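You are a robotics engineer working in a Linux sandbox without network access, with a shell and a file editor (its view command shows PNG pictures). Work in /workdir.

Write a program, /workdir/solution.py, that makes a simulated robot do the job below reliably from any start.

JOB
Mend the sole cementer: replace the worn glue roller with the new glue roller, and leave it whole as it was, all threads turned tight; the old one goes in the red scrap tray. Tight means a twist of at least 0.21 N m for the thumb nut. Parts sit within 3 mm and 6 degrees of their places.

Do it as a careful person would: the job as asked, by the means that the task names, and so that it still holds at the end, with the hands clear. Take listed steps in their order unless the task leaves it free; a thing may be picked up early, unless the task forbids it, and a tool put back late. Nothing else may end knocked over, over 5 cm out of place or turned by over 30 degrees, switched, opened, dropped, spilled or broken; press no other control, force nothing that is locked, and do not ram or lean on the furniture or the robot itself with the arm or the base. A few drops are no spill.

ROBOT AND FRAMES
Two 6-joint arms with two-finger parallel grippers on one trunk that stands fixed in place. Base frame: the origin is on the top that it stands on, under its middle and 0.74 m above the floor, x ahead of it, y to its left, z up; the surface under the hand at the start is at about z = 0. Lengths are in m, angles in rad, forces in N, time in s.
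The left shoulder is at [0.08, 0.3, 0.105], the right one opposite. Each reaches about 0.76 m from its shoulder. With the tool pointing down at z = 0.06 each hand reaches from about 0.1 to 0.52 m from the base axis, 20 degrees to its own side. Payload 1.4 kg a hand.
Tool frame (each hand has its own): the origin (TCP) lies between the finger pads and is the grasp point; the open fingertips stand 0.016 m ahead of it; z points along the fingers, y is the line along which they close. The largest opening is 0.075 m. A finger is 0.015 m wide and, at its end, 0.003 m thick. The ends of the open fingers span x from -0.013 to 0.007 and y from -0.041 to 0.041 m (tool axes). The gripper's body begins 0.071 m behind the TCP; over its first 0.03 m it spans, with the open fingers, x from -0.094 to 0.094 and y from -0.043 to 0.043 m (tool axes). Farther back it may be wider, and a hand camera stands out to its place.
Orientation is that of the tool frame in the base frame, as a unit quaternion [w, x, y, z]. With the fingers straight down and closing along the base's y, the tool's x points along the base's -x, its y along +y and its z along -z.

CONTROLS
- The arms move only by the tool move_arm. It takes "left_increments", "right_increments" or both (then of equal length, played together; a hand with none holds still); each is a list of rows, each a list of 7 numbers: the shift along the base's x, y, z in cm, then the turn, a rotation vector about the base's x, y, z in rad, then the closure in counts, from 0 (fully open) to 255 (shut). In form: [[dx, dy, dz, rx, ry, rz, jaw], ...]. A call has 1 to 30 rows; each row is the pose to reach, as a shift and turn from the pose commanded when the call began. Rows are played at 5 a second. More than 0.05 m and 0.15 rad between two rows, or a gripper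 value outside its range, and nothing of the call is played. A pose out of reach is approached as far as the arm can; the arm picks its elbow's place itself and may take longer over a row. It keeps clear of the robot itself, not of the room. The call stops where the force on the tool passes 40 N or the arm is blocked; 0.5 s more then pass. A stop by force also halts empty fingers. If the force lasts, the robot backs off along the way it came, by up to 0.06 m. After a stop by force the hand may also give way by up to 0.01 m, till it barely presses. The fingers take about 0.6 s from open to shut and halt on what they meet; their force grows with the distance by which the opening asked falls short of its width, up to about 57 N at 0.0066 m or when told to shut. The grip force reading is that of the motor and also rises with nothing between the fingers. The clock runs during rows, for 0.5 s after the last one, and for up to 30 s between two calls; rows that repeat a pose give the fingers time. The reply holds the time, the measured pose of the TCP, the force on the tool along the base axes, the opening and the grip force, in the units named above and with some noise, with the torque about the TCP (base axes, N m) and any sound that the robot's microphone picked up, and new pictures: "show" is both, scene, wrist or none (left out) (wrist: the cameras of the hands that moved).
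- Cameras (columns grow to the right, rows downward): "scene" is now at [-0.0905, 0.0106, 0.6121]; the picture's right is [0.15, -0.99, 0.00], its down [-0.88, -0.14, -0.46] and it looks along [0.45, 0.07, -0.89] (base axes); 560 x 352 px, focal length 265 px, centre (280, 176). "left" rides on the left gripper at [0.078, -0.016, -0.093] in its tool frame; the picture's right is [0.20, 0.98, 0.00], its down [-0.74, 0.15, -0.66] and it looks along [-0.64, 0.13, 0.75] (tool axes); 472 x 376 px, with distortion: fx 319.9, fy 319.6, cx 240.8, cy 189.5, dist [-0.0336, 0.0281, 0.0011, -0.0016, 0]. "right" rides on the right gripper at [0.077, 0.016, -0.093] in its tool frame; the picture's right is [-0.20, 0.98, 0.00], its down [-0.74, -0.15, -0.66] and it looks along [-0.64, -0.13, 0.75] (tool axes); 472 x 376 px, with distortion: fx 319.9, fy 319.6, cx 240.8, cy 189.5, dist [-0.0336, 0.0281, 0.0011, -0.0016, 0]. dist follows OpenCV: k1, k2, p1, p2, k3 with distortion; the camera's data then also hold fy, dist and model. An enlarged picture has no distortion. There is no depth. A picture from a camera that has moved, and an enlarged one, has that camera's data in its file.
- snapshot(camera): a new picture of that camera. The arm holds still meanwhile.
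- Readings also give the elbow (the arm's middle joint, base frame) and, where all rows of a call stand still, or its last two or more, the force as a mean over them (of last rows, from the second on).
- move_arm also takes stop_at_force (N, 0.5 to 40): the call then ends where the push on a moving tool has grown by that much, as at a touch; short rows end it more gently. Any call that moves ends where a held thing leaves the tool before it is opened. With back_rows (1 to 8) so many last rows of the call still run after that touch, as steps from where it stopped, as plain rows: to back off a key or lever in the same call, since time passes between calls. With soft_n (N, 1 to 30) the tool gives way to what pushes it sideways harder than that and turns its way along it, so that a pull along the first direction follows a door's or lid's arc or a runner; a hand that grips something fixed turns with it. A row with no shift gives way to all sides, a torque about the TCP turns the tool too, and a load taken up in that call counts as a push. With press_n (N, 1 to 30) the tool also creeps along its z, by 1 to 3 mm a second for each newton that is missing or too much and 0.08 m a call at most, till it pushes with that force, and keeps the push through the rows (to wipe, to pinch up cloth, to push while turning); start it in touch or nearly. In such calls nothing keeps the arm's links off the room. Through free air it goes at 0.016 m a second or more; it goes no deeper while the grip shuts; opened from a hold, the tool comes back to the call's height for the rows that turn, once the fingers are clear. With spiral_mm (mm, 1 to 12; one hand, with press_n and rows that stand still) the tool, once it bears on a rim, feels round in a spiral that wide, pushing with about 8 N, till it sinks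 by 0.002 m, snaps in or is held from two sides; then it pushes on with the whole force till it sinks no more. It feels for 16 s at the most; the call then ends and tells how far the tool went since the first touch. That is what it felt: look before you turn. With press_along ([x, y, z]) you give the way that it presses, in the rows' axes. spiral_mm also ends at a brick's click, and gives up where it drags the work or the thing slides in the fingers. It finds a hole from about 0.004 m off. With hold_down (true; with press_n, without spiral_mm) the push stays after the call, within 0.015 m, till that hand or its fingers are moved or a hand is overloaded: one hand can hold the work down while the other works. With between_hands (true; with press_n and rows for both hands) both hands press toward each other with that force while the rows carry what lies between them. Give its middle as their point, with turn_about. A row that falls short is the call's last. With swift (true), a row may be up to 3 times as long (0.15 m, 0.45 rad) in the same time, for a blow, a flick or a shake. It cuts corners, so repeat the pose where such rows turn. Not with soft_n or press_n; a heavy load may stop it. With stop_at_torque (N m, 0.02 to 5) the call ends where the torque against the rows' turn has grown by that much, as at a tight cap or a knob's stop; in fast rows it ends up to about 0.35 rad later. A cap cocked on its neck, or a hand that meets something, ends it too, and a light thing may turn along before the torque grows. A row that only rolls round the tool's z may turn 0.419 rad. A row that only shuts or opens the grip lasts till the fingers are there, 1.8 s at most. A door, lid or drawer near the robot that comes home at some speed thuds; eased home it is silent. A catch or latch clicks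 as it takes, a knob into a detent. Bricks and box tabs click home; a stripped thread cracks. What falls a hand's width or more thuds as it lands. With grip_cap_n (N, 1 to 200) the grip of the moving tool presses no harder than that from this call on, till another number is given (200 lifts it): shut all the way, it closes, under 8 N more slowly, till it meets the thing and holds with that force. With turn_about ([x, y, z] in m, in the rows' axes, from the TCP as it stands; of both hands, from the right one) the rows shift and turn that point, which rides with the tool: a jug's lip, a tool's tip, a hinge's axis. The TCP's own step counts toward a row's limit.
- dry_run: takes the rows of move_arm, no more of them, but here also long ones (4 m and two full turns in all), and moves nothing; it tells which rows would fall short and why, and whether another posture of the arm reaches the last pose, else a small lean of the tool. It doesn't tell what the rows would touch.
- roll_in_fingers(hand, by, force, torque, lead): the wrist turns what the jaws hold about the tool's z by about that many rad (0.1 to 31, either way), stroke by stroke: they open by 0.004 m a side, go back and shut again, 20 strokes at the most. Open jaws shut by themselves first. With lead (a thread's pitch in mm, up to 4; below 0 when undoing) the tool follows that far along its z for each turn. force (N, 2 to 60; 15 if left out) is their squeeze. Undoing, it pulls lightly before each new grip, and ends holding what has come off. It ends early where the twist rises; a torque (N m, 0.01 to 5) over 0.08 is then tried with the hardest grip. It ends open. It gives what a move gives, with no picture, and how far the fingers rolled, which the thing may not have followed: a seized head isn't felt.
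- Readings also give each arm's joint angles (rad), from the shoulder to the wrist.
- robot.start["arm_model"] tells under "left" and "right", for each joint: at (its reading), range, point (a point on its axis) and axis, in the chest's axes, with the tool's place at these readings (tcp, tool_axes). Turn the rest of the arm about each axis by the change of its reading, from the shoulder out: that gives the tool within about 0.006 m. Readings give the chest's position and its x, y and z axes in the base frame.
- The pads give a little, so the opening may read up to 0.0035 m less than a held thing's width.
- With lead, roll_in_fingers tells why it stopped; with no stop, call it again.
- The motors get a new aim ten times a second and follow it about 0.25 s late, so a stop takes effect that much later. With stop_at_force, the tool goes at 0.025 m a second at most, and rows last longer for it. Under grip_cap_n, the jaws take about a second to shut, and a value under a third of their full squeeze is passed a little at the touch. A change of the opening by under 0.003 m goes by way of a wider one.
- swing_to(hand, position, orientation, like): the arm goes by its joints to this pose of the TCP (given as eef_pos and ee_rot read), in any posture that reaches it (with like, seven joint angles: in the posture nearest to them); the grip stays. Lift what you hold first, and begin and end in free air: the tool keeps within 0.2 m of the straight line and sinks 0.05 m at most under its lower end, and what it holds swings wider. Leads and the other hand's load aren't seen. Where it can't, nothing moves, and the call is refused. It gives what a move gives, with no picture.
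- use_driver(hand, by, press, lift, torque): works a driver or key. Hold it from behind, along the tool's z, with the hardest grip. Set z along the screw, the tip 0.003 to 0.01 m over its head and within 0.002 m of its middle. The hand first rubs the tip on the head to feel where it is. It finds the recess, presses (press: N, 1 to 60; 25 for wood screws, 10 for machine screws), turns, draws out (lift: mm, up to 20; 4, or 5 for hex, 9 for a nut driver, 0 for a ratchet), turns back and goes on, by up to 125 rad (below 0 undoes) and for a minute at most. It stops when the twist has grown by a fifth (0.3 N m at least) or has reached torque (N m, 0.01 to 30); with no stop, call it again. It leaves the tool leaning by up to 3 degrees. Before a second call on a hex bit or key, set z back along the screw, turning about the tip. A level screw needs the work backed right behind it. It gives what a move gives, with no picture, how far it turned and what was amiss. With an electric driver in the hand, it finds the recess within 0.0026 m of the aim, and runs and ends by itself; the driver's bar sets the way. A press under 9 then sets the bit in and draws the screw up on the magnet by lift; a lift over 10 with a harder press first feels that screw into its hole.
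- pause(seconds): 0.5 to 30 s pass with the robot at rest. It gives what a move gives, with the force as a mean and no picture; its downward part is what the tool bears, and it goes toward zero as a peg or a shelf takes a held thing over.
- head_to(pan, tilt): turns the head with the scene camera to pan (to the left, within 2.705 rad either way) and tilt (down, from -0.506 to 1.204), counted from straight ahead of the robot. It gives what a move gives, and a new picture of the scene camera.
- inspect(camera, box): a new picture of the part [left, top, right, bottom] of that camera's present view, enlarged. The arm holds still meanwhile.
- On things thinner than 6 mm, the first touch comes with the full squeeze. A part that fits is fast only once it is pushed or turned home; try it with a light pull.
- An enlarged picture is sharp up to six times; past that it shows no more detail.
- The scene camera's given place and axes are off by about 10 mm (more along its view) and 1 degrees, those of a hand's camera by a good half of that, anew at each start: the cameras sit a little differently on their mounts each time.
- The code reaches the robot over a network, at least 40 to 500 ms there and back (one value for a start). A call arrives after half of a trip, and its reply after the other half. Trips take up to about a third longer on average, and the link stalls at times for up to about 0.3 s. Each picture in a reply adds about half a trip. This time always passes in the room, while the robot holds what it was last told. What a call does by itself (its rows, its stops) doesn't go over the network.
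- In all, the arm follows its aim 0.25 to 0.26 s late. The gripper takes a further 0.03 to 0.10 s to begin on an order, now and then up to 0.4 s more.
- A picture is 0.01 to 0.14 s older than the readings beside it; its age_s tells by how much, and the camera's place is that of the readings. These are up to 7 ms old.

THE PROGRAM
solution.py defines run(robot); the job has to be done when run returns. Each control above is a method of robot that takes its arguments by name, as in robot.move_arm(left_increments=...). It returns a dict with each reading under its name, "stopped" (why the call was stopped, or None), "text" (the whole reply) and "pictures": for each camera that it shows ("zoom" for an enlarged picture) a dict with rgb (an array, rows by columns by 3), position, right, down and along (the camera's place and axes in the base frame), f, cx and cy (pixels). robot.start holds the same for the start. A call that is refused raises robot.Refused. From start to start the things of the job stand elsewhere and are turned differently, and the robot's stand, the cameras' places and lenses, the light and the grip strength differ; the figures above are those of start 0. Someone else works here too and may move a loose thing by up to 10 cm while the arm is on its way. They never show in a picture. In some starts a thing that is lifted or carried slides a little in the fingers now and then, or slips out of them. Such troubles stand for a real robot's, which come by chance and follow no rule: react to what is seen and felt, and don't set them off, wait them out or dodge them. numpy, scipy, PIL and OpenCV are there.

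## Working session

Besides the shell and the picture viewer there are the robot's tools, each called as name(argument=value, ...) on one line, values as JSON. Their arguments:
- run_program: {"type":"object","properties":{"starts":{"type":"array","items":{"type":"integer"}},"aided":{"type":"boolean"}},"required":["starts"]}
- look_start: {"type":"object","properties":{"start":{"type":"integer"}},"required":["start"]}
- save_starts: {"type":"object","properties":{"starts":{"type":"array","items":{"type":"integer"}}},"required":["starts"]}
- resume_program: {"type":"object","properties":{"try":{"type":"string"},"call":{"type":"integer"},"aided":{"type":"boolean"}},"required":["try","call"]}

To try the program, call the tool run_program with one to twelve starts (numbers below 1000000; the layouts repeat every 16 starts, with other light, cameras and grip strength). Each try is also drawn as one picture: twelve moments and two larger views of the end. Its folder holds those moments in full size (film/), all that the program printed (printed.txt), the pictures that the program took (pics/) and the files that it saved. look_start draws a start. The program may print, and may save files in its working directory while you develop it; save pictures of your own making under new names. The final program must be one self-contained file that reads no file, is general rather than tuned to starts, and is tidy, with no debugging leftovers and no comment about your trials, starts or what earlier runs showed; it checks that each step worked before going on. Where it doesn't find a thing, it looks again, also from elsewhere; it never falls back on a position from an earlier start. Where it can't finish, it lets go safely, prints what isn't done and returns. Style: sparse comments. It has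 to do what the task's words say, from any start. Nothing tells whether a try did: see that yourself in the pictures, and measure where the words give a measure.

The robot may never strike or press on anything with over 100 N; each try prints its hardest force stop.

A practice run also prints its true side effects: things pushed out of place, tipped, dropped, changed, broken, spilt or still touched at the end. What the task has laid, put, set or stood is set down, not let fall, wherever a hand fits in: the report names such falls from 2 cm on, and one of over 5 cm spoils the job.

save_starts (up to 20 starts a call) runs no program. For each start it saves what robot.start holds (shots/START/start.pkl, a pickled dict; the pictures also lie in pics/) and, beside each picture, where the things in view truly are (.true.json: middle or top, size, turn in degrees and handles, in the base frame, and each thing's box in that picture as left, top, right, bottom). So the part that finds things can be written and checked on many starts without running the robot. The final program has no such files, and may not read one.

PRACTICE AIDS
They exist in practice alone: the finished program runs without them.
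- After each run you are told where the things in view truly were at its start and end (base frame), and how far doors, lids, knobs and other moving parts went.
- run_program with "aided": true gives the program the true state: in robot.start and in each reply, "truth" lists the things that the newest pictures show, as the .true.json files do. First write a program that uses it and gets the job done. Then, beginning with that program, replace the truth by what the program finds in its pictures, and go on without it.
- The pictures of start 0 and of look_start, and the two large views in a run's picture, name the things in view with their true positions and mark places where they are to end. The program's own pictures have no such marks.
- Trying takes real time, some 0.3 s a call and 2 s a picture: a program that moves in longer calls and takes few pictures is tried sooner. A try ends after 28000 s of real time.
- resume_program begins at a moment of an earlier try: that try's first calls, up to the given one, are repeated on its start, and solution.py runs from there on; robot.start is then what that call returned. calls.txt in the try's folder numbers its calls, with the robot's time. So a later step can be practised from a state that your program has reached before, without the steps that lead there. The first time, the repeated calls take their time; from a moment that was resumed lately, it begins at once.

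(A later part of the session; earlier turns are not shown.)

View /workdir/tmp/a.png

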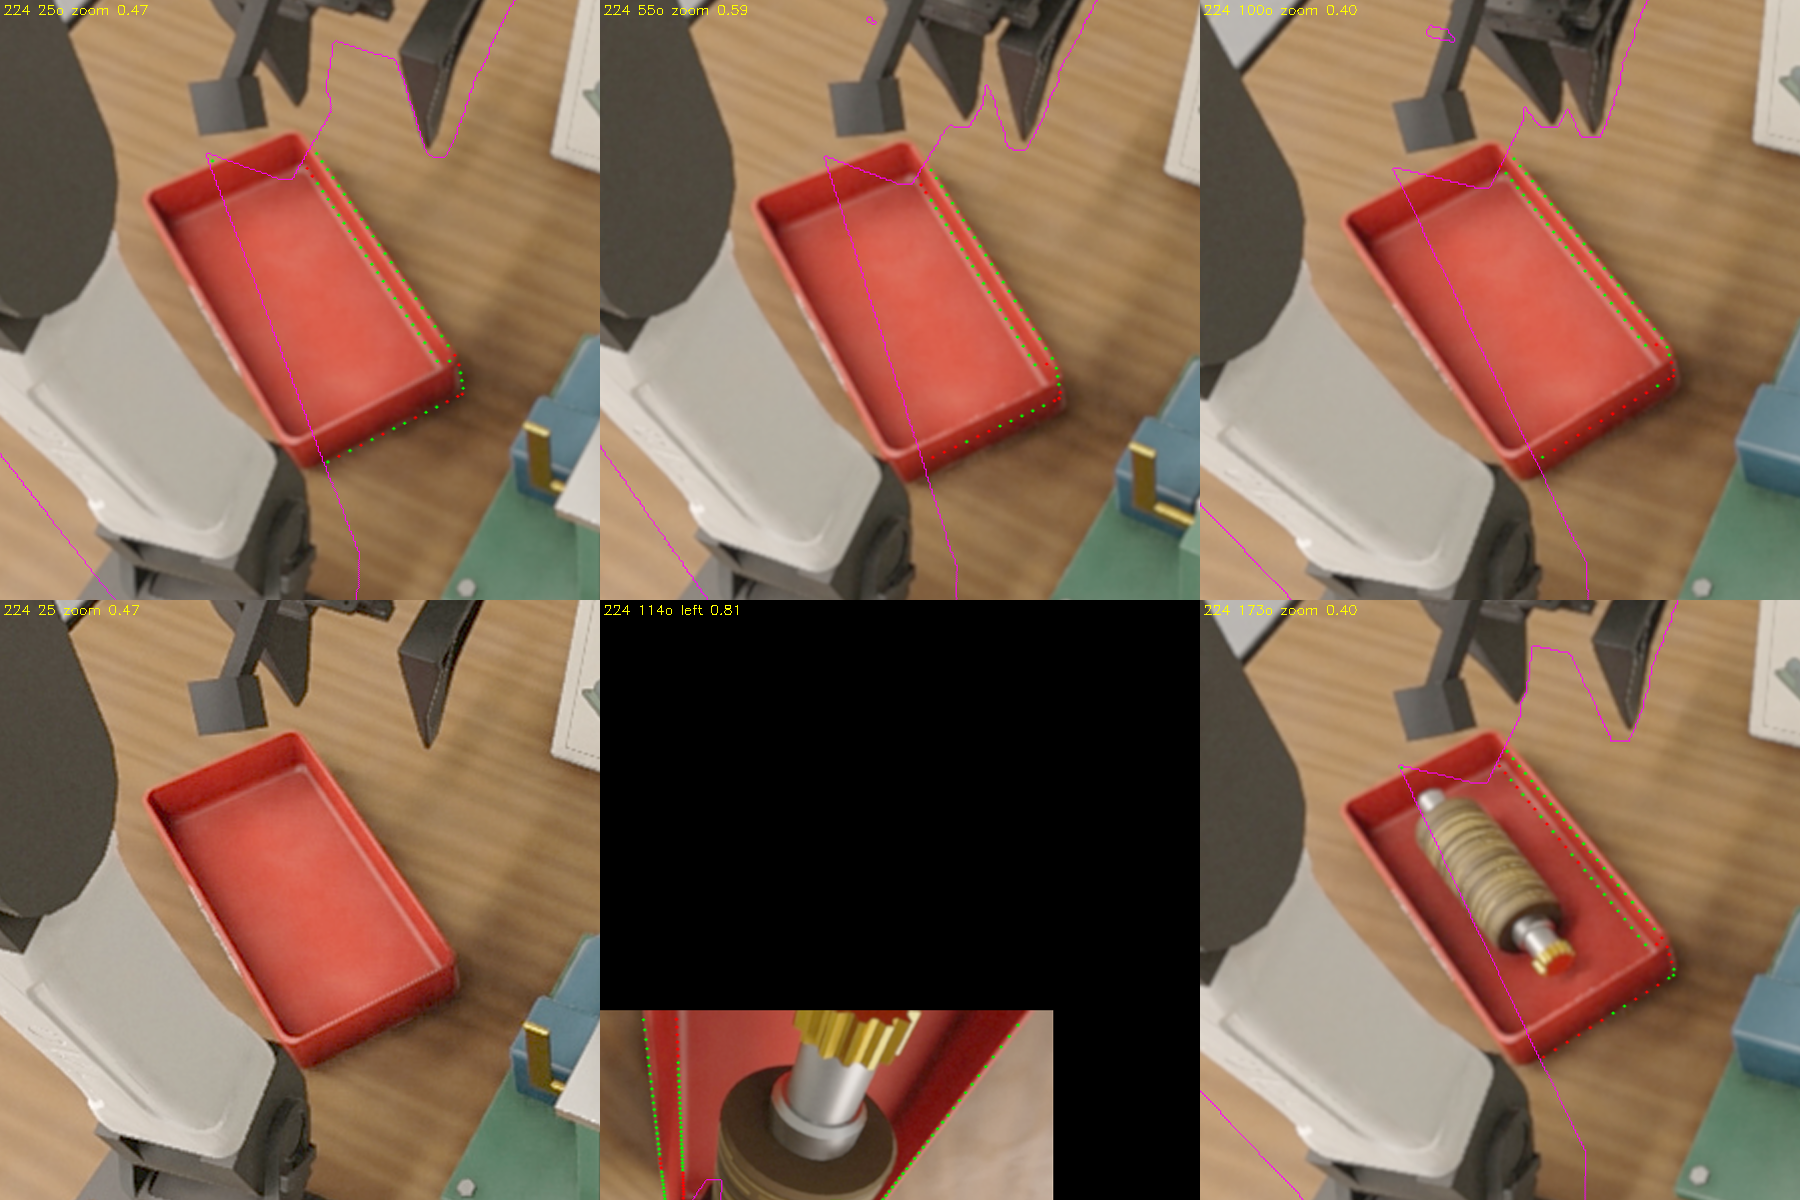

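```bash
cd /workdir && wc -l src/*.py solution.py
```

```text
   248 src/a_geom.py
   248 src/b_model.py
   226 src/c_vision.py
   231 src/d_arm.py
   293 src/e_world.py
   547 src/f_job.py
  1767 solution.py
  3560 total
```

```bash
cd /workdir && cat src/a_geom.py src/b_model.py
```

```text
"""Replace the glue roller of the sole cementer.

Solid models of the machine and its parts are fitted to the edges in the
pictures. That gives where the parts are, how they sit in the fingers and how
far the arms' readings are off.
"""
from collections import Counter, namedtuple
from contextlib import suppress
from functools import lru_cache
from itertools import product

import cv2
import numpy as np
from scipy.linalg import block_diag, eigvalsh
from scipy.ndimage import maximum_filter1d
from scipy.spatial.distance import cdist
from scipy.spatial.transform import Rotation

MM = 1e-3
DEG = np.pi / 180
X, Y, Z = np.eye(3)
SIDES = (1, -1)
CUBE = np.array(list(product(SIDES, repeat=3)))
GAMMA = 2.2
RNG = np.random.default_rng(0)


class Trouble(Exception):
    """A step did not work out."""


# ---------------------------------------------------------------- poses

def turn(vector):
    return Rotation.from_rotvec(vector).as_matrix()


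def rotvec(matrix):
    return Rotation.from_matrix(matrix).as_rotvec()


def angle(a, b):
    return np.arctan2(norm(np.cross(a, b)), a @ b)


def swing(a, b, short=0.0):
    """The least turn that takes one direction to another, or stops short of it by an angle."""
    return turn(unit(np.cross(a, b) + 1e-7 * X) * max(angle(a, b) - short, 0))


def pose(position=(0, 0, 0), rotation=np.eye(3)):
    T = np.eye(4)
    T[:3, :3], T[:3, 3] = rotation, position
    return T


def inv(T):
    return pose(-T[:3, :3].T @ T[:3, 3], T[:3, :3].T)


def apply(T, points):
    return np.asarray(points) @ T[:3, :3].T + T[:3, 3]


def shifted(T, shift):
    return pose(T[:3, 3] + shift, T[:3, :3])


def spun(T, vector):
    return T @ pose(rotation=turn(vector))


def nudged(T, step):
    """T shifted and turned about its own origin, along the outer axes."""
    return pose(T[:3, 3] + step[:3], turn(step[3:]) @ T[:3, :3])


def gap(A, B):
    """The step that nudges B to A."""
    return np.r_[A[:3, 3] - B[:3, 3], rotvec(A[:3, :3] @ B[:3, :3].T)]


def between(A, B, pace, arc):
    step = gap(B, A)
    count = int(max(norm(step[:3]) / pace, norm(step[3:]) / arc)) + 1
    return [nudged(A, step * k / count) for k in range(1, count + 1)]


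def norm(v):
    return np.linalg.norm(v, axis=-1)


def unit(v):
    return v / (norm(v)[..., None] + 1e-12)


def spread(mm, degrees):
    return np.r_[np.ones(3) * mm * MM, np.ones(3) * degrees * DEG]


def yaw_of(T):
    return np.arctan2(T[1, 0] - T[0, 1], T[0, 0] + T[1, 1])


# ---------------------------------------------------------------- solids

class Box:
    """A box given by its spans in mm."""

    def __init__(self, colour, x, y, z, bevel=0.0, traced=True):
        spans = np.sort([x, y, z]) * MM
        self.colour, self.bevel, self.traced = colour, bevel * MM, traced
        self.centre, self.half = spans.mean(1), np.ptp(spans, axis=1) / 2

    def hit(self, eye, rays):
        rays = np.where(abs(rays) < 1e-9, 1e-9, rays)
        middle, reach = (self.centre - eye) / rays, abs((self.half - 0.3 * self.bevel) / rays)
        near, far = (middle - reach).max(1), (middle + reach).min(1)
        normals = -np.eye(3)[(middle - reach).argmax(1)] * np.sign(rays)
        return np.where((near < far) & (near > 0), near, np.inf), normals

    def edges(self, eye, pitch):
        """Yield points, tangents and outward directions of the edges that face the eye."""
        for axis in range(3):
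            along, a, b = np.roll(np.eye(3), -axis, axis=0)
            for m, n in ((a, b), (a, -b), (-a, b), (-a, -b)):
                middle = self.centre + (m + n) * self.half
                facing = int((eye - middle) @ m > 0) + int((eye - middle) @ n > 0)
                if facing == 0 or (facing == 2 and self.bevel):
                    continue
                out = unit(np.cross(along, eye - middle))
                out = out if out @ (m + n) > 0 else -out
                middle = middle + self.bevel * (out - m - n)
                yield middle + np.outer(stations(self.half[axis] - self.bevel, pitch), along), along, out

    def corners(self):
        return self.centre + self.half * CUBE

    def surface(self, pitch):
        return self.centre + self.half * shell(self.half, pitch)


class Rod:
    """A cylinder along one axis, in mm: its span on that axis and its place on the other two."""

    def __init__(self, colour, axis, span, radius, at=(0, 0), traced=True):
        self.colour, self.radius, self.traced = colour, radius * MM, traced
        self.along, self.a, self.b = np.roll(np.eye(3), -axis, axis=0)
        self.centre = np.insert(np.array(at, float), axis, np.mean(span)) * MM
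        self.half = np.ptp(span) / 2 * MM

    def hit(self, eye, rays):
        eye = eye - self.centre
        height, climb = eye @ self.along, rays @ self.along
        flat_eye, flat = eye - height * self.along, rays - np.outer(climb, self.along)
        climb = np.where(abs(climb) < 1e-9, 1e-9, climb)
        a, b = (flat ** 2).sum(1) + 1e-12, flat @ flat_eye
        square = b * b - a * (flat_eye @ flat_eye - self.radius ** 2)
        root = np.sqrt(np.maximum(square, 0))
        side, cap = (-b - root) / a, -height / climb - abs(self.half / climb)
        near, far = np.maximum(side, cap), np.minimum((-b + root) / a, cap + 2 * abs(self.half / climb))
        normals = np.where((side > cap)[:, None], unit(flat_eye + flat * side[:, None]),
                           -np.outer(np.sign(climb), self.along))
        return np.where((square > 0) & (near < far) & (near > 0), near, np.inf), normals

    def ring(self, count):
        angles = np.arange(count) * 2 * np.pi / count
        return np.outer(np.cos(angles), self.a) + np.outer(np.sin(angles), self.b)

    def edges(self, eye, pitch):
        radial = self.ring(max(10, int(2 * np.pi * self.radius / pitch)))
        for cap in (self.along, -self.along):
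            points = self.centre + cap * self.half + radial * self.radius
            seen = ((eye - points) @ cap > 0) | (((eye - points) * radial).sum(1) > 0)
            yield points[seen], np.cross(self.along, radial[seen]), radial[seen] + cap
        flat = (eye - self.centre) * (1 - self.along)
        if norm(flat) > self.radius and self.half > pitch / 2:
            cos = self.radius / norm(flat)
            for sin in np.sqrt(1 - cos * cos) * np.array([1, -1]):
                out = cos * unit(flat) + sin * np.cross(self.along, unit(flat))
                line = np.outer(stations(self.half, pitch), self.along)
                yield self.centre + out * self.radius + line, self.along, out

    def corners(self):
        rim = self.centre + self.ring(16) * self.radius
        return np.r_[rim + self.along * self.half, rim - self.along * self.half]

    def surface(self, pitch):
        half = np.where(self.along, self.half, self.radius)
        grid = shell(half, pitch)
        flat = grid * (1 - self.along)
        return self.centre + half * (grid * self.along + unit(flat) * abs(flat).max(1, keepdims=True))


class Outline:
    """A bare silhouette in mm, which hides nothing."""

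    traced = True

    def __init__(self, colour, points):
        self.colour, self.points = colour, np.array(points) * MM
        self.centre = (self.points[0] + self.points[-1] + self.points[len(points) // 2]) / 3

    def hit(self, eye, rays):
        return np.full(len(rays), np.inf), rays

    def edges(self, eye, pitch):
        first = self.points[0]
        sense = np.sign(np.cross(self.points[1] - first, eye - first) @ (first - self.centre))
        for a, b in zip(self.points, self.points[1:]):
            line = np.outer(stations(norm(b - a) / 2, pitch / 2), unit(b - a))
            yield (a + b) / 2 + line, unit(b - a), sense * unit(np.cross(b - a, eye - a))


def stations(half, pitch):
    count = max(1, int(2 * half / pitch))
    return ((np.arange(count) + 0.5) / count * 2 - 1) * half


def shell(half, pitch):
    """A grid on the faces of the unit cube, as fine as a box of these half sizes needs."""
    grid = np.stack(np.meshgrid(*(np.linspace(-1, 1, int(2 * h / pitch) + 2) for h in half)), -1).reshape(-1, 3)
    return grid[abs(grid).max(1) == 1]


class Relief:
    """The height of some parts over the table, grown sideways by a margin."""

    CELL, CORNER, SIZE = 0.002, (-0.3, -0.7), np.array([550, 700])

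    def __init__(self, parts, margin=CELL):
        heights = np.zeros(self.SIZE, np.float32)
        for part in parts:
            points = apply(part.T, part.surface)
            np.maximum.at(heights, self.cells(points), points[:, 2].astype(np.float32))
        size = 2 * round(margin / self.CELL) + 1
        self.heights = cv2.dilate(heights, cv2.getStructuringElement(cv2.MORPH_ELLIPSE, (size, size)))

    def cells(self, points):
        index = np.clip(np.rint((points[..., :2] - self.CORNER) / self.CELL), 0, self.SIZE - 1).astype(int)
        return index[..., 0], index[..., 1]

    def under(self, points):
        return self.heights[self.cells(points)]

    def headroom(self, points):
        return (points[..., 2] - self.under(points)).min(-1)


# ---------------------------------------------------------------- the things, in mm

COLOURS = dict(wood=(140, 98, 58), green=(62, 112, 82), plate=(190, 187, 182), black=(38, 37, 36),
               steel=(135, 130, 125), brass=(130, 82, 18), blue=(58, 92, 118), orange=(225, 95, 28),
               worn=(105, 85, 55), beech=(165, 120, 70), red=(180, 40, 32), paper=(200, 190, 172), hole=(6, 6, 6))

# The machine's origin is on the table under the rollers' middle; y runs along them to the motor.
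FRAME = [Box("green", (-60, 135), (-105, 145), (0, 12), bevel=2.5),
         Box("plate", (-57, -39), (-50, 50), (12, 12.3)),
         Box("blue", (15.5, 56), (89, 136), (12, 58.7), bevel=3),
         Rod("blue", 0, (56, 111), 20, (113.3, 36.3)),
         Box("steel", (-34, 34), (-58, 58), (12, 25), bevel=3, traced=False),
         *[Rod("steel", 2, (12, 14.5), 4.6, (x, y)) for x in (-48.8, 124) for y in (-93.7, 133.8)],
         *[Box("green", (i * 12.5, i * 36), (j * 60, j * 72), (12, 118)) for i in SIDES for j in SIDES],
         *[Box("green", (i * 8.5, i * 12.5), (j * 60, j * 72), (12, 64)) for i in SIDES for j in SIDES],
         *[Box("green", (-8.5, 8.5), (j * 60, j * 72), (12, 44)) for j in SIDES],
         *[Rod("plate", 2, (118, 136.6), 3.9, (24 * j, 66 * j)) for j in SIDES]]
PLATE = [Box("plate", (-36, 36), (-82, 82), (-14, -6)), Box("black", (-7, 7), (-25, 25), (-8, 14), bevel=3)]
NUT = [Rod("black", 2, (-2.5, 7.5), 14.8), Rod("black", 2, (-7.5, -2.5), 9), Rod("hole", 2, (-7.6, 7.6), 4.3)]
BLOCK = [Box("brass", (-26, 26), (-31, -25.3), (-30, -11.3)),
         Box("brass", (-11.6, 11.6), (-25.3, -11), (-30, -8.3)),
         Box("brass", (-16.8, 16.8), (-11, -7.8), (-30, -13.3)),
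         Box("brass", (-1.5, 1.5), (-7.8, 18.5), (-30, -20.5)),
         Box("brass", (-1.5, 1.5), (18.5, 31), (-30, 30))]
PRESSURE_ROLLER = [Rod("plate", 1, (-50, 50), 17), Rod("plate", 1, (-58, 58), 15), Rod("plate", 1, (-75, 75), 12),
                   *[Rod("worn", 1, (j * y, j * (y + 0.1)), radius, traced=False)   # its faces mirror the table
                     for j in SIDES for y, radius in ((50, 16.9), (58, 14.9), (75, 11.9))]]
TRAY = [Box("red", (-52, 52), (-107, 107), (0, 4), traced=False),
        *[Box("red", (i * 52, i * 55), (-110, 110), (0, 35), bevel=1) for i in SIDES],
        *[Box("red", (-55, 55), (j * 107, j * 110), (0, 35), bevel=1) for j in SIDES]]
CRADLE = [Box("beech", (-24, 24), (-85, 85), (0, 8), traced=False),
          *[Box("beech", (-13, 13), (j * 64, j * 69), (5, 22), traced=False) for j in SIDES],
          *[Box("beech", (i * 13, i * 20), (j * 60, j * 71), (5, 37), traced=False) for i in SIDES for j in SIDES]]
LEAFLET = [Box("paper", (-163, 140), (-210, 210), (-1, 0)), Box("green", (-133, -66), (-190, -103), (0, 0.3))]
STAND = [Rod("black", 2, (0, 95), 52),
         *[Box("black", (24, 96), (j * 200, j * 400), (0, 12)) for j in SIDES],
         *[Rod("black", 2, (0, 160), 50, (60, j * 300)) for j in SIDES]]


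def glue_roller(colour):
    return [Rod(colour, 1, (-50, 50), 22), Rod("steel", 1, (-58.5, 58.5), 11), Rod("steel", 1, (-75, 75), 8),
            Rod("brass", 1, (75, 83), 10.3)]


# A finger's silhouette as the hand camera sees it, in tool axes with y from the pad outward.
FINGER = np.array([(-52.8, 2.0, -37), (-34.3, 1.0, -15), (-20.8, 0.2, 1), (-12.4, -0.1, 9), (-5.5, -0.4, 15),
                   (5.6, -0.7, 14.7), (5.6, 1.0, 14.7), (6.5, 2.0, 13), (5.0, 4.7, 5), (5.0, 6.3, -5),
                   (5.4, 7.8, -13), (5.2, 11.4, -21), (5.2, 17.2, -35)])


def fingers(width, points=FINGER):
    return [(points + [0, width / 2 / MM, 0]) * [1, side, 1] for side in SIDES]


def hand(width, hollow=True):
    """Boxes round the fingers, the gripper's body and the camera; width in mm."""
    boxes = [Box("black", (-98, 9), (-max(width / 2 + 30, 45), max(width / 2 + 30, 45)), (-150, -60)),
             Box("black", (60, 95), (-32, 32), (-122, -82))]
    levels = [16, 13, 9, 5, 0, -6, -13, -21, -29, -37, -45, -52, -56, -60]
    for front, back in zip(levels, levels[1:]):
        length = np.interp(back, (-60, -52, -37, -15, 1, 9, 16), (98, 75, 53, 34, 21, 13, 5))
        thick = np.interp(back, (-60, -35, -13, 5, 16), (28, 17.5, 8, 4.7, 2))
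        boxes += [Box("black", (-length, 7), (j * width / 2 * hollow, j * (width / 2 + thick)), (front, back))
                  for j in SIDES]
    return boxes


@lru_cache(maxsize=None)
def hand_surface(width, hollow=True):
    return np.vstack([box.surface(0.006) for box in hand(width, hollow)])


@lru_cache(maxsize=None)
def hand_corners(width):
    return np.vstack([box.corners() for box in hand(width)])


def hand_down(heading, lean):
    """Tool axes with the camera facing along heading and the fingers leaning that way too."""
    return turn(Z * heading) @ turn(-Y * lean) @ np.diag([-1.0, 1.0, -1.0])


# The tool's pose in a part's frame, the part's thickness between the pads and their opening round it in mm.
Grip = namedtuple("Grip", "tool width opening")


class Thing:
    """Something on the bench, at the pose T once it has been found."""

    axis = None         # the axis that it is round about
    twofold = False     # whether it looks the same after a half turn
    lies = (-Z,)        # its directions that can point down at rest, by their distance from upright
    wobble = 1.5        # by how many degrees it may be off these
    heave = 4           # by how many mm it may seem to be off the ground
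    riders = ()         # the parts that sit in it when it is looked for
    proof = 0.42        # the least rating at which it counts as found

    def __init__(self, name, shape, marks=(), **traits):
        """marks are its patches of colour: name, middle and size in mm."""
        self.name, self.shape, self.marks = name, shape, marks
        self.corners = np.vstack([solid.corners() for solid in shape])
        self.surface = np.vstack([solid.surface(0.003) for solid in shape])
        self.sample = RNG.permutation(self.surface)[:300]
        self.T = self.last = None
        self.seated = False
        self.tries = []
        vars(self).update(traits)

    def attitudes(self):
        """Its directions that may point down, each with a weight."""
        return [(0.93 if rank else 1.0, down) for rank, down in enumerate(self.lies)]

    def credit(self, T):
        """The weight of a pose: less for each time that the thing could not be taken from there."""
        misses = [norm(apply(self.aligned(T, S) - S, self.corners)).max() < 0.012 for S in self.tries]
        return 0.9 ** sum(misses)

    def bodies(self, T):
        return [(self.shape, T)] + [(shape, T @ seat) for shape, seat in self.riders]

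    def lose(self):
        self.T, self.last, self.seated = None, self.last if self.T is None else self.T, False

    def foot(self):
        return apply(self.T, self.corners)[:, 2].min()

    def resting(self, T, floor=0.0):
        return shifted(T, Z * (floor - apply(T, self.corners)[:, 2].min()))

    def aligned(self, T, like):
        """T spun about the thing's own axis to come nearest to another pose."""
        if self.axis is None:
            return T
        return pose(T[:3, 3], swing(like[:3, :3] @ self.axis, T[:3, :3] @ self.axis) @ like[:3, :3])

    def way_round(self, T, view):
        """T or its reverse, for a thing whose ends can only be told apart by colour."""
        return T

    def spins(self, T):
        if self.axis is None:
            return [T]
        return [spun(T, self.axis * degrees * DEG) for degrees in sorted(range(-165, 181, 15), key=abs)]


class Part(Thing):
    """A part that an arm takes from its seat in the machine's frame to a spot beside it, and back."""

    pinches = ()        # where it can be held: point, closing direction and thickness; the usual one first
    pad = (-4, 0, 8)    # the point of the tool that goes there
    lean = 20           # of the hand in the usual grip, in degrees
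    gates = ()          # heights above its seat at which it enters something narrow
    creep = 3           # by how many mm it is taken to shift in the fingers
    weight, wobble = 0.0, 5

    def __init__(self, name, shape, marks, arm, seat, spot, side=None):
        super().__init__(name, shape, marks)
        self.arm, self.seat, self.spot = arm, seat, np.array(spot) * MM
        self.centroid = np.mean([solid.centre for solid in shape[:3]], axis=0)
        self.usual = self.grip(self.pinches[0], side or arm.side, self.lean)
        self.held = self.gripped = None
        self.handled = 0

    @property
    def whim(self):
        """How much to vary the way that it is handled, once that has been done often."""
        return 0.3 * np.clip(self.handled - 3, 0, 5)

    def attitudes(self):
        axes = [X] if self.axis is not None else [X, Y]
        return super().attitudes() + [(0.9, turn(axis * side * degrees * DEG) @ -Z)
                                      for degrees, axis, side in product((17, 34, 51, 68), axes, SIDES)]

    def grip(self, pinch, side, lean, spare=18):
        point, across, width = pinch
        R = swing(X, across) @ hand_down(-side * np.pi / 2, lean * DEG)
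        return Grip(pose((point - R @ self.pad) * MM, R), width, min(width + spare, 75))

    def grips(self, spare):
        return [self.grip(*choice, spare) for choice in product(self.pinches, SIDES, range(-180, 180, 4))]

    def judge(self, misfit):
        self.seated = norm(misfit[:3]) < 0.0025 and norm(misfit[3:]) < 4.5 * DEG


class Nut(Part):
    axis, lies = Z, (-Z, Y, -Y, Z)
    pinches = [((0, 0, z), X, 29.5) for z in (1, 3, -2)]
    pad, lean, gates, creep = (0, 0, 11), 10, (0.011,), 1
    PITCH, THREAD = 1.25 * MM, 7.5 * MM
    slack, tight, wrench = 0.0, False, None

    def __init__(self, arm, spot):
        seat = pose((0.024 * arm.side, 0.066 * arm.side, 0.1335))
        super().__init__("thumb nut", NUT, [("black", (0, 0, 2), 28)], arm, seat, spot)

    def judge(self, misfit):
        """A nut counts as seated anywhere on its stud; slack is how far up."""
        self.seated = norm(misfit[:2]) < 0.003 and -0.003 < misfit[2] < 0.009 and norm(misfit[3:]) < 10 * DEG
        self.slack = np.clip(misfit[2], 0, self.THREAD)
        self.tight = self.tight and self.seated and self.slack < 0.0025


class Plate(Part):
    twofold = True
    pinches = [((0, y, 4), X, 14) for y in (0, 14, -14)]
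    pad, lean, gates, weight = (-3, 0, 10), 10, (0.019,), 2.0

    def __init__(self, arm, spot):
        super().__init__("bridge plate", PLATE, [("plate", (0, 0, -8), 100)], arm, pose(Z * 0.132), spot)


class Block(Part):
    lies = unit(np.array([-Z, -Y, (0, -0.64, 0.77), (0.92, 0.4, 0), (-0.92, 0.4, 0)]))
    pinches = [*[((0, 25, z), X, 3) for z in (13, 24, -8)], *[((0, y, -17), X, 52) for y in (-16, -28)],
               *[((x, -19.4, -14), Y, 23) for x in (17, -17)], *[((x, -17, -19), Z, 22) for x in (12, -12)]]
    pad, gates, weight = (-3, 0, 3), (0.054,), 1.2

    def __init__(self, arm, spot):
        seat = pose((0, 0.084 * arm.side, 0.094), np.diag([arm.side, arm.side, 1]))
        super().__init__("gap block", BLOCK, [("brass", (0, -18, -17), 35)], arm, seat, spot, side=1)


class PressureRoller(Part):
    axis, twofold = Y, True
    pinches = [((0, y, 0), X, 34) for y in (0, 15, -15, 30, -30)]
    gates, weight = (0.028,), 4.3

    def __init__(self, arm, spot):
        super().__init__("pressure roller", PRESSURE_ROLLER, [("steel", (0, 0, 0), 60)], arm, pose(Z * 0.098), spot)


class GlueRoller(Part):
    axis = Y
    pinches = [((0, y, 0), X, 44) for y in (0, 15, -15, 30, -30)]
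    gates, weight = (0.074, 0.020), 3.9

    def __init__(self, state, arm, spot):
        marks = dict(new=[("orange", (0, 0, 0), 68)],
                     worn=[("brass", (0, 79, 0), 14), ("steel", (0, -63, 0), 19), ("steel", (0, 63, 0), 19)])
        shape = glue_roller("orange" if state == "new" else "worn")
        super().__init__(f"{state} glue roller", shape, marks[state], arm, pose(Z * 0.052), spot)

    def way_round(self, T, view):
        brass, gear = view.mask("brass"), self.shape[-1].surface(0.003)
        here, there = (view.lookup(brass, view.project(apply(T, gear * (1, side, 1)))).mean() for side in SIDES)
        return spun(T, Z * np.pi) if there > here + 0.15 else T
```

```bash
cd /workdir && cat src/c_vision.py
```

```text
# ---------------------------------------------------------------- pictures

def tint(rgb):
    """Brightness and two hue channels, nearly independent of the exposure in their differences."""
    rgb = np.asarray(rgb, np.float32) + 12
    total = rgb.sum(-1)
    r, g, b = np.moveaxis(rgb, -1, 0) / total
    return np.stack([0.3 * np.log(total), 1.8 * (r - g), 0.8 * (r + g - 2 * b)], -1)


class View:
    """An undistorted picture with the pose of its camera."""

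    def __init__(self, picture):
        self.f = picture["f"]
        self.centre = np.array([picture["cx"], picture["cy"]]) - 0.5
        rgb = np.ascontiguousarray(picture["rgb"], np.uint8)
        self.size = np.array(rgb.shape[1::-1])
        if picture.get("dist") is not None:
            lens, plain = (np.array([[self.f, 0, self.centre[0]], [0, fy, self.centre[1]], [0, 0, 1]])
                           for fy in (picture["fy"], self.f))
            maps = cv2.initUndistortRectifyMap(lens, np.array(picture["dist"], float), None, plain,
                                               rgb.shape[1::-1], cv2.CV_32FC1)
            rgb = cv2.remap(rgb, *maps, cv2.INTER_CUBIC, borderMode=cv2.BORDER_REPLICATE)
        self.rgb = 255 * cv2.GaussianBlur((rgb.astype(np.float32) / 255) ** GAMMA, (0, 0), 0.7) ** (1 / GAMMA)
        self.tint = tint(cv2.GaussianBlur(self.rgb, (0, 0), 0.7))
        axes = np.column_stack([picture[k] for k in ("right", "down", "along")])
        self.read = pose(picture["position"], turn(rotvec(axes)))
        self.T = self.read
        self.hidden = np.zeros(rgb.shape[:2], np.uint8)

    @property
    def eye(self):
        return self.T[:3, 3]

    def project(self, points):
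        local = apply(inv(self.T), points)
        return local[..., :2] / np.maximum(local[..., 2:], 0.01) * self.f + self.centre

    def rays(self, pixels):
        flat = (np.atleast_2d(pixels) - self.centre) / self.f
        return unit(np.c_[flat, np.ones(len(flat))]) @ self.T[:3, :3].T

    def on_plane(self, pixels, height):
        rays = self.rays(pixels)
        return self.eye + rays * ((height - self.eye[2]) / np.minimum(rays[:, 2:], -1e-3))

    def shows(self, pixels):
        inside = ((pixels > 4) & (pixels < self.size - 5)).all(-1)
        return inside & (self.lookup(self.hidden, pixels) == 0)

    def lookup(self, image, pixels):
        index = np.clip(np.rint(pixels), 0, self.size - 1).astype(int)
        return image[index[..., 1], index[..., 0]]

    def mask(self, colour):
        r, g, b = np.moveaxis(self.rgb + 5, -1, 0)
        grey = (r < 1.4 * b) & (g < 1.12 * r) & (b < 1.3 * r)
        level = np.median(r)
        masks = dict(green=(g > 1.25 * r) & (g > 1.1 * b), red=(r > 2.4 * g) & (g < 1.5 * b),
                     orange=(r > 1.85 * g) & (g > 1.7 * b), brass=(g > 2.6 * b) & (r < 2.2 * g),
                     black=grey & (r < 0.6 * level), plate=grey & (r > 0.8 * level), steel=grey & (r > 0.6 * level))
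        return masks[colour] & (1 - self.hidden)

    def cover(self, clouds, grow=0):
        """A mask of the convex hulls of some clouds of points, grown by so many pixels."""
        mask = np.zeros_like(self.hidden)
        for points in clouds:
            cv2.fillConvexPoly(mask, cv2.convexHull(np.clip(self.project(points), -2e4, 2e4).astype(np.int32)), 1)
        return cv2.dilate(mask, np.ones((2 * grow + 1, 2 * grow + 1)))


def cast(view, pixels, bodies):
    """Depth, normal, tint and solid number of what each pixel should show."""
    rays = view.rays(pixels)
    depth = np.full(len(rays), 9.0)
    normals = np.tile(Z, (len(rays), 1))
    tints = np.tile(tint(COLOURS["wood"]), (len(rays), 1))
    which = np.full(len(rays), -1)
    solids = [(solid, T) for shape, T in bodies for solid in shape]
    for number, (solid, T) in enumerate(solids):
        near, normal = solid.hit((view.eye - T[:3, 3]) @ T[:3, :3], rays @ T[:3, :3])
        front = near < depth
        if front.any():
            depth[front], normals[front] = near[front], normal[front] @ T[:3, :3].T
            tints[front], which[front] = tint(COLOURS[solid.colour]), number
    return depth, normals, tints, which


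class Trace:
    """The edges of some bodies that a view should show, with the step in tint expected across each."""

    def __init__(self, view, bodies, others=(), pitch=6):
        self.view = view
        rows = [np.zeros((0, 10))]
        solids = [(solid, T) for shape, T in bodies for solid in shape]
        for number, (solid, T) in enumerate(solids):
            if solid.traced:
                R = T[:3, :3]
                eye = (view.eye - T[:3, 3]) @ R
                for points, along, out in solid.edges(eye, pitch * norm(eye - solid.centre) / view.f):
                    ones = np.ones((len(points), 1))
                    rows.append(np.hstack([apply(T, points), ones * along @ R.T, ones * out @ R.T, ones * number]))
        rows = np.vstack(rows)
        rows = rows[view.shows(view.project(rows[:, :3]))]
        points, number = rows[:, :3], rows[:, 9].astype(int)
        pixels = view.project(points)
        across = unit(view.project(points + 1e-4 * rows[:, 3:6]) - pixels)[:, ::-1] * [1, -1]
        outward = ((view.project(points + 1e-4 * rows[:, 6:9]) - pixels) * across).sum(1)
        across *= np.where(outward < 0, -1, 1)[:, None]
        sides = cast(view, np.r_[pixels - 1.5 * across, pixels + 1.5 * across], [*bodies, *others])
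        depth, normals, tints, which = (np.array(np.split(values, 2)) for values in sides)
        distance = norm(points - view.eye)
        slack = 0.002 + 8 * distance / view.f
        step = tints[1] - tint([COLOURS[solid.colour] for solid, _ in solids])[number]
        bare = np.array([isinstance(solid, Outline) for solid, _ in solids])[number]
        flush = (norm(step) < 0.01) & ((normals[0] * normals[1]).sum(1) > 0.9)
        keep = (bare | (which[0] == number)) & ((depth[1] > distance - slack) | (which[1] == number)) & ~flush
        self.points, self.pixels, self.across = points[keep], pixels[keep], across[keep]
        self.step, self.solid = unit(step[keep]).astype(np.float32), number[keep]
        crowd = np.maximum(1 - cdist(self.pixels, self.pixels) / pitch, 0).sum(1)
        self.weight = np.clip(0.4 + 2 * norm(step[keep]), 0, 1) / crowd

    def flow(self, frame):
        """How the pixels move when the bodies shift along and turn about the axes of a frame."""
        R, local = frame[:3, :3], apply(inv(frame), self.points)
        moves = [R @ axis for axis in np.eye(3)] + [np.cross(axis, local) @ R.T for axis in np.eye(3)]
        return np.stack([self.view.project(self.points + 1e-5 * move) - self.pixels for move in moves], -1) / 1e-5

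    @staticmethod
    def response(change, step):
        return np.maximum((change * step).sum(-1), 0.4 * norm(change))

    def scores(self, frame, motions, reach):
        some = RNG.permutation(len(self.points))[:260]
        pixels = self.pixels[some] + np.moveaxis(self.flow(frame)[some] @ motions.T, -1, 0)
        outer, inner = (self.view.lookup(self.view.tint, pixels + side * reach * self.across[some]) for side in (1, -1))
        strength = self.response(outer - inner, self.step[some])
        return (strength / (strength + 0.12)) @ self.weight[some]

    def measure(self, reach):
        """Offset in pixels of the nearest fitting edge in the picture, and how clear it is."""
        if not len(self.points):
            return np.zeros(0), np.zeros(0)
        offsets = np.arange(-reach - 3, reach + 4)
        line = self.pixels[:, None] + offsets[:, None] * self.across[:, None]
        along = self.across[:, None, ::-1] * [1, -1]
        profile = sum(cv2.remap(self.view.rgb, (line + k * along).astype(np.float32), None, cv2.INTER_LINEAR,
                                borderMode=cv2.BORDER_REPLICATE) for k in (-1.5, 0, 1.5)) / 3
        light = 255 * (profile / 255) ** GAMMA
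        slope = norm(light[:, 2:] - light[:, :-2])
        tints = tint(profile)
        strength = self.response(tints[:, 4:] - tints[:, :-4], self.step[:, None])
        before, here, after = slope[:, :-2], slope[:, 1:-1], slope[:, 2:]
        exact = offsets[2:-2] + np.clip(0.5 * (after - before) / (2 * here - before - after + 1e-6), -0.5, 0.5)
        clear = strength ** 2 / (strength ** 2 + 0.05 ** 2) * ((here >= before) & (here > after))
        best = (clear * np.sqrt(strength) * np.exp(-(exact / reach) ** 2)).argmax(1)
        rows = np.arange(len(best))
        return exact[rows, best], clear[rows, best]


class Fit:
    """The rigid motion of some bodies that lays their edges on those in the views.

    doubt (spreads or a covariance) tells how far they may shift along and turn about the axes of frame.
    size is how much edge should show, match the share that does, overall and in its weakest direction.
    """

    def __init__(self, views, bodies, frame, doubt, others=()):
        self.views, self.bodies, self.frame, self.others = views, bodies, frame, others
        self.prior = np.linalg.inv(doubt if doubt.ndim == 2 else np.diag(doubt ** 2))
        results = [self.refine(start) for start in self.search()]
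        _, self.step, self.covariance, self.match, self.size = max(results, key=lambda result: result[0])
        self.motion = self.motion_of(self.step)

    def motion_of(self, step):
        return self.frame @ pose(step[:3], turn(step[3:])) @ inv(self.frame)

    def traces(self, step):
        bodies = [(shape, self.motion_of(step) @ T) for shape, T in self.bodies]
        return [Trace(view, bodies, self.others) for view in self.views], self.frame @ pose(step[:3])

    def search(self):
        """A few distinct good guesses, from random tries at ever finer scales."""
        elite = np.zeros((1, 6))
        for stage, reach in enumerate((8, 5, 3, 2)):
            traces, frame = self.traces(elite[0])
            traces = [trace for trace in traces if len(trace.points)]
            if not traces:
                return elite[:1]
            flow = np.vstack([np.einsum("ni,nik->nk", trace.across, trace.flow(frame)) for trace in traces])
            metric = flow.T @ flow / len(flow)
            scatter = np.linalg.inv(self.prior + (stage > 0) * 5 * metric / reach ** 2)
            tries = RNG.standard_normal((1000 if stage else 2500, 6)) @ np.linalg.cholesky(scatter).T
            tries = np.r_[elite, tries + elite[RNG.integers(len(elite), size=len(tries))]]
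            score = sum(trace.scores(frame, tries - elite[0], reach) for trace in traces)
            score = score / score.max() - 0.004 * (tries @ self.prior * tries).sum(1)
            elite = tries[np.argsort(-score)[:25]]
        starts = []
        for step in [*elite, np.zeros(6)]:
            apart = all((step - other) @ metric @ (step - other) > 9 for other in starts)
            if apart and (len(starts) < 2 or not step.any()):
                starts.append(step)
        return starts

    def refine(self, step):
        prior = self.prior
        for reach in (8, 5, 3, 3):
            traces, frame = self.traces(step)
            flow = np.vstack([np.einsum("ni,nik->nk", trace.across, trace.flow(frame)) for trace in traces])
            offset, clear = np.hstack([trace.measure(reach) for trace in traces])
            weight = np.hstack([trace.weight for trace in traces])
            change = np.zeros(6)
            for width in np.geomspace(reach * 0.7, reach * 0.3, 6):
                trust = weight * clear / (1 + ((offset - flow @ change) / width) ** 2) ** 2
                information = flow.T @ (flow * trust[:, None]) / 4 + prior
                change = np.linalg.solve(information, flow.T @ (trust * offset) / 4 - prior @ step)
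            step = step + change
        found, size = weight * clear * (abs(offset - flow @ change) < 1.5), weight.sum()
        across = np.vstack([trace.across for trace in traces])
        weakest = eigvalsh(across.T * found @ across + np.eye(2) / 2, across.T * weight @ across + 2 * np.eye(2))[0]
        match = (found.sum() / (size + 3) + weakest) / 2
        merit = match * size / (size + 10) - 0.004 * step @ prior @ step
        return merit, step, np.linalg.inv(information), match, size
```

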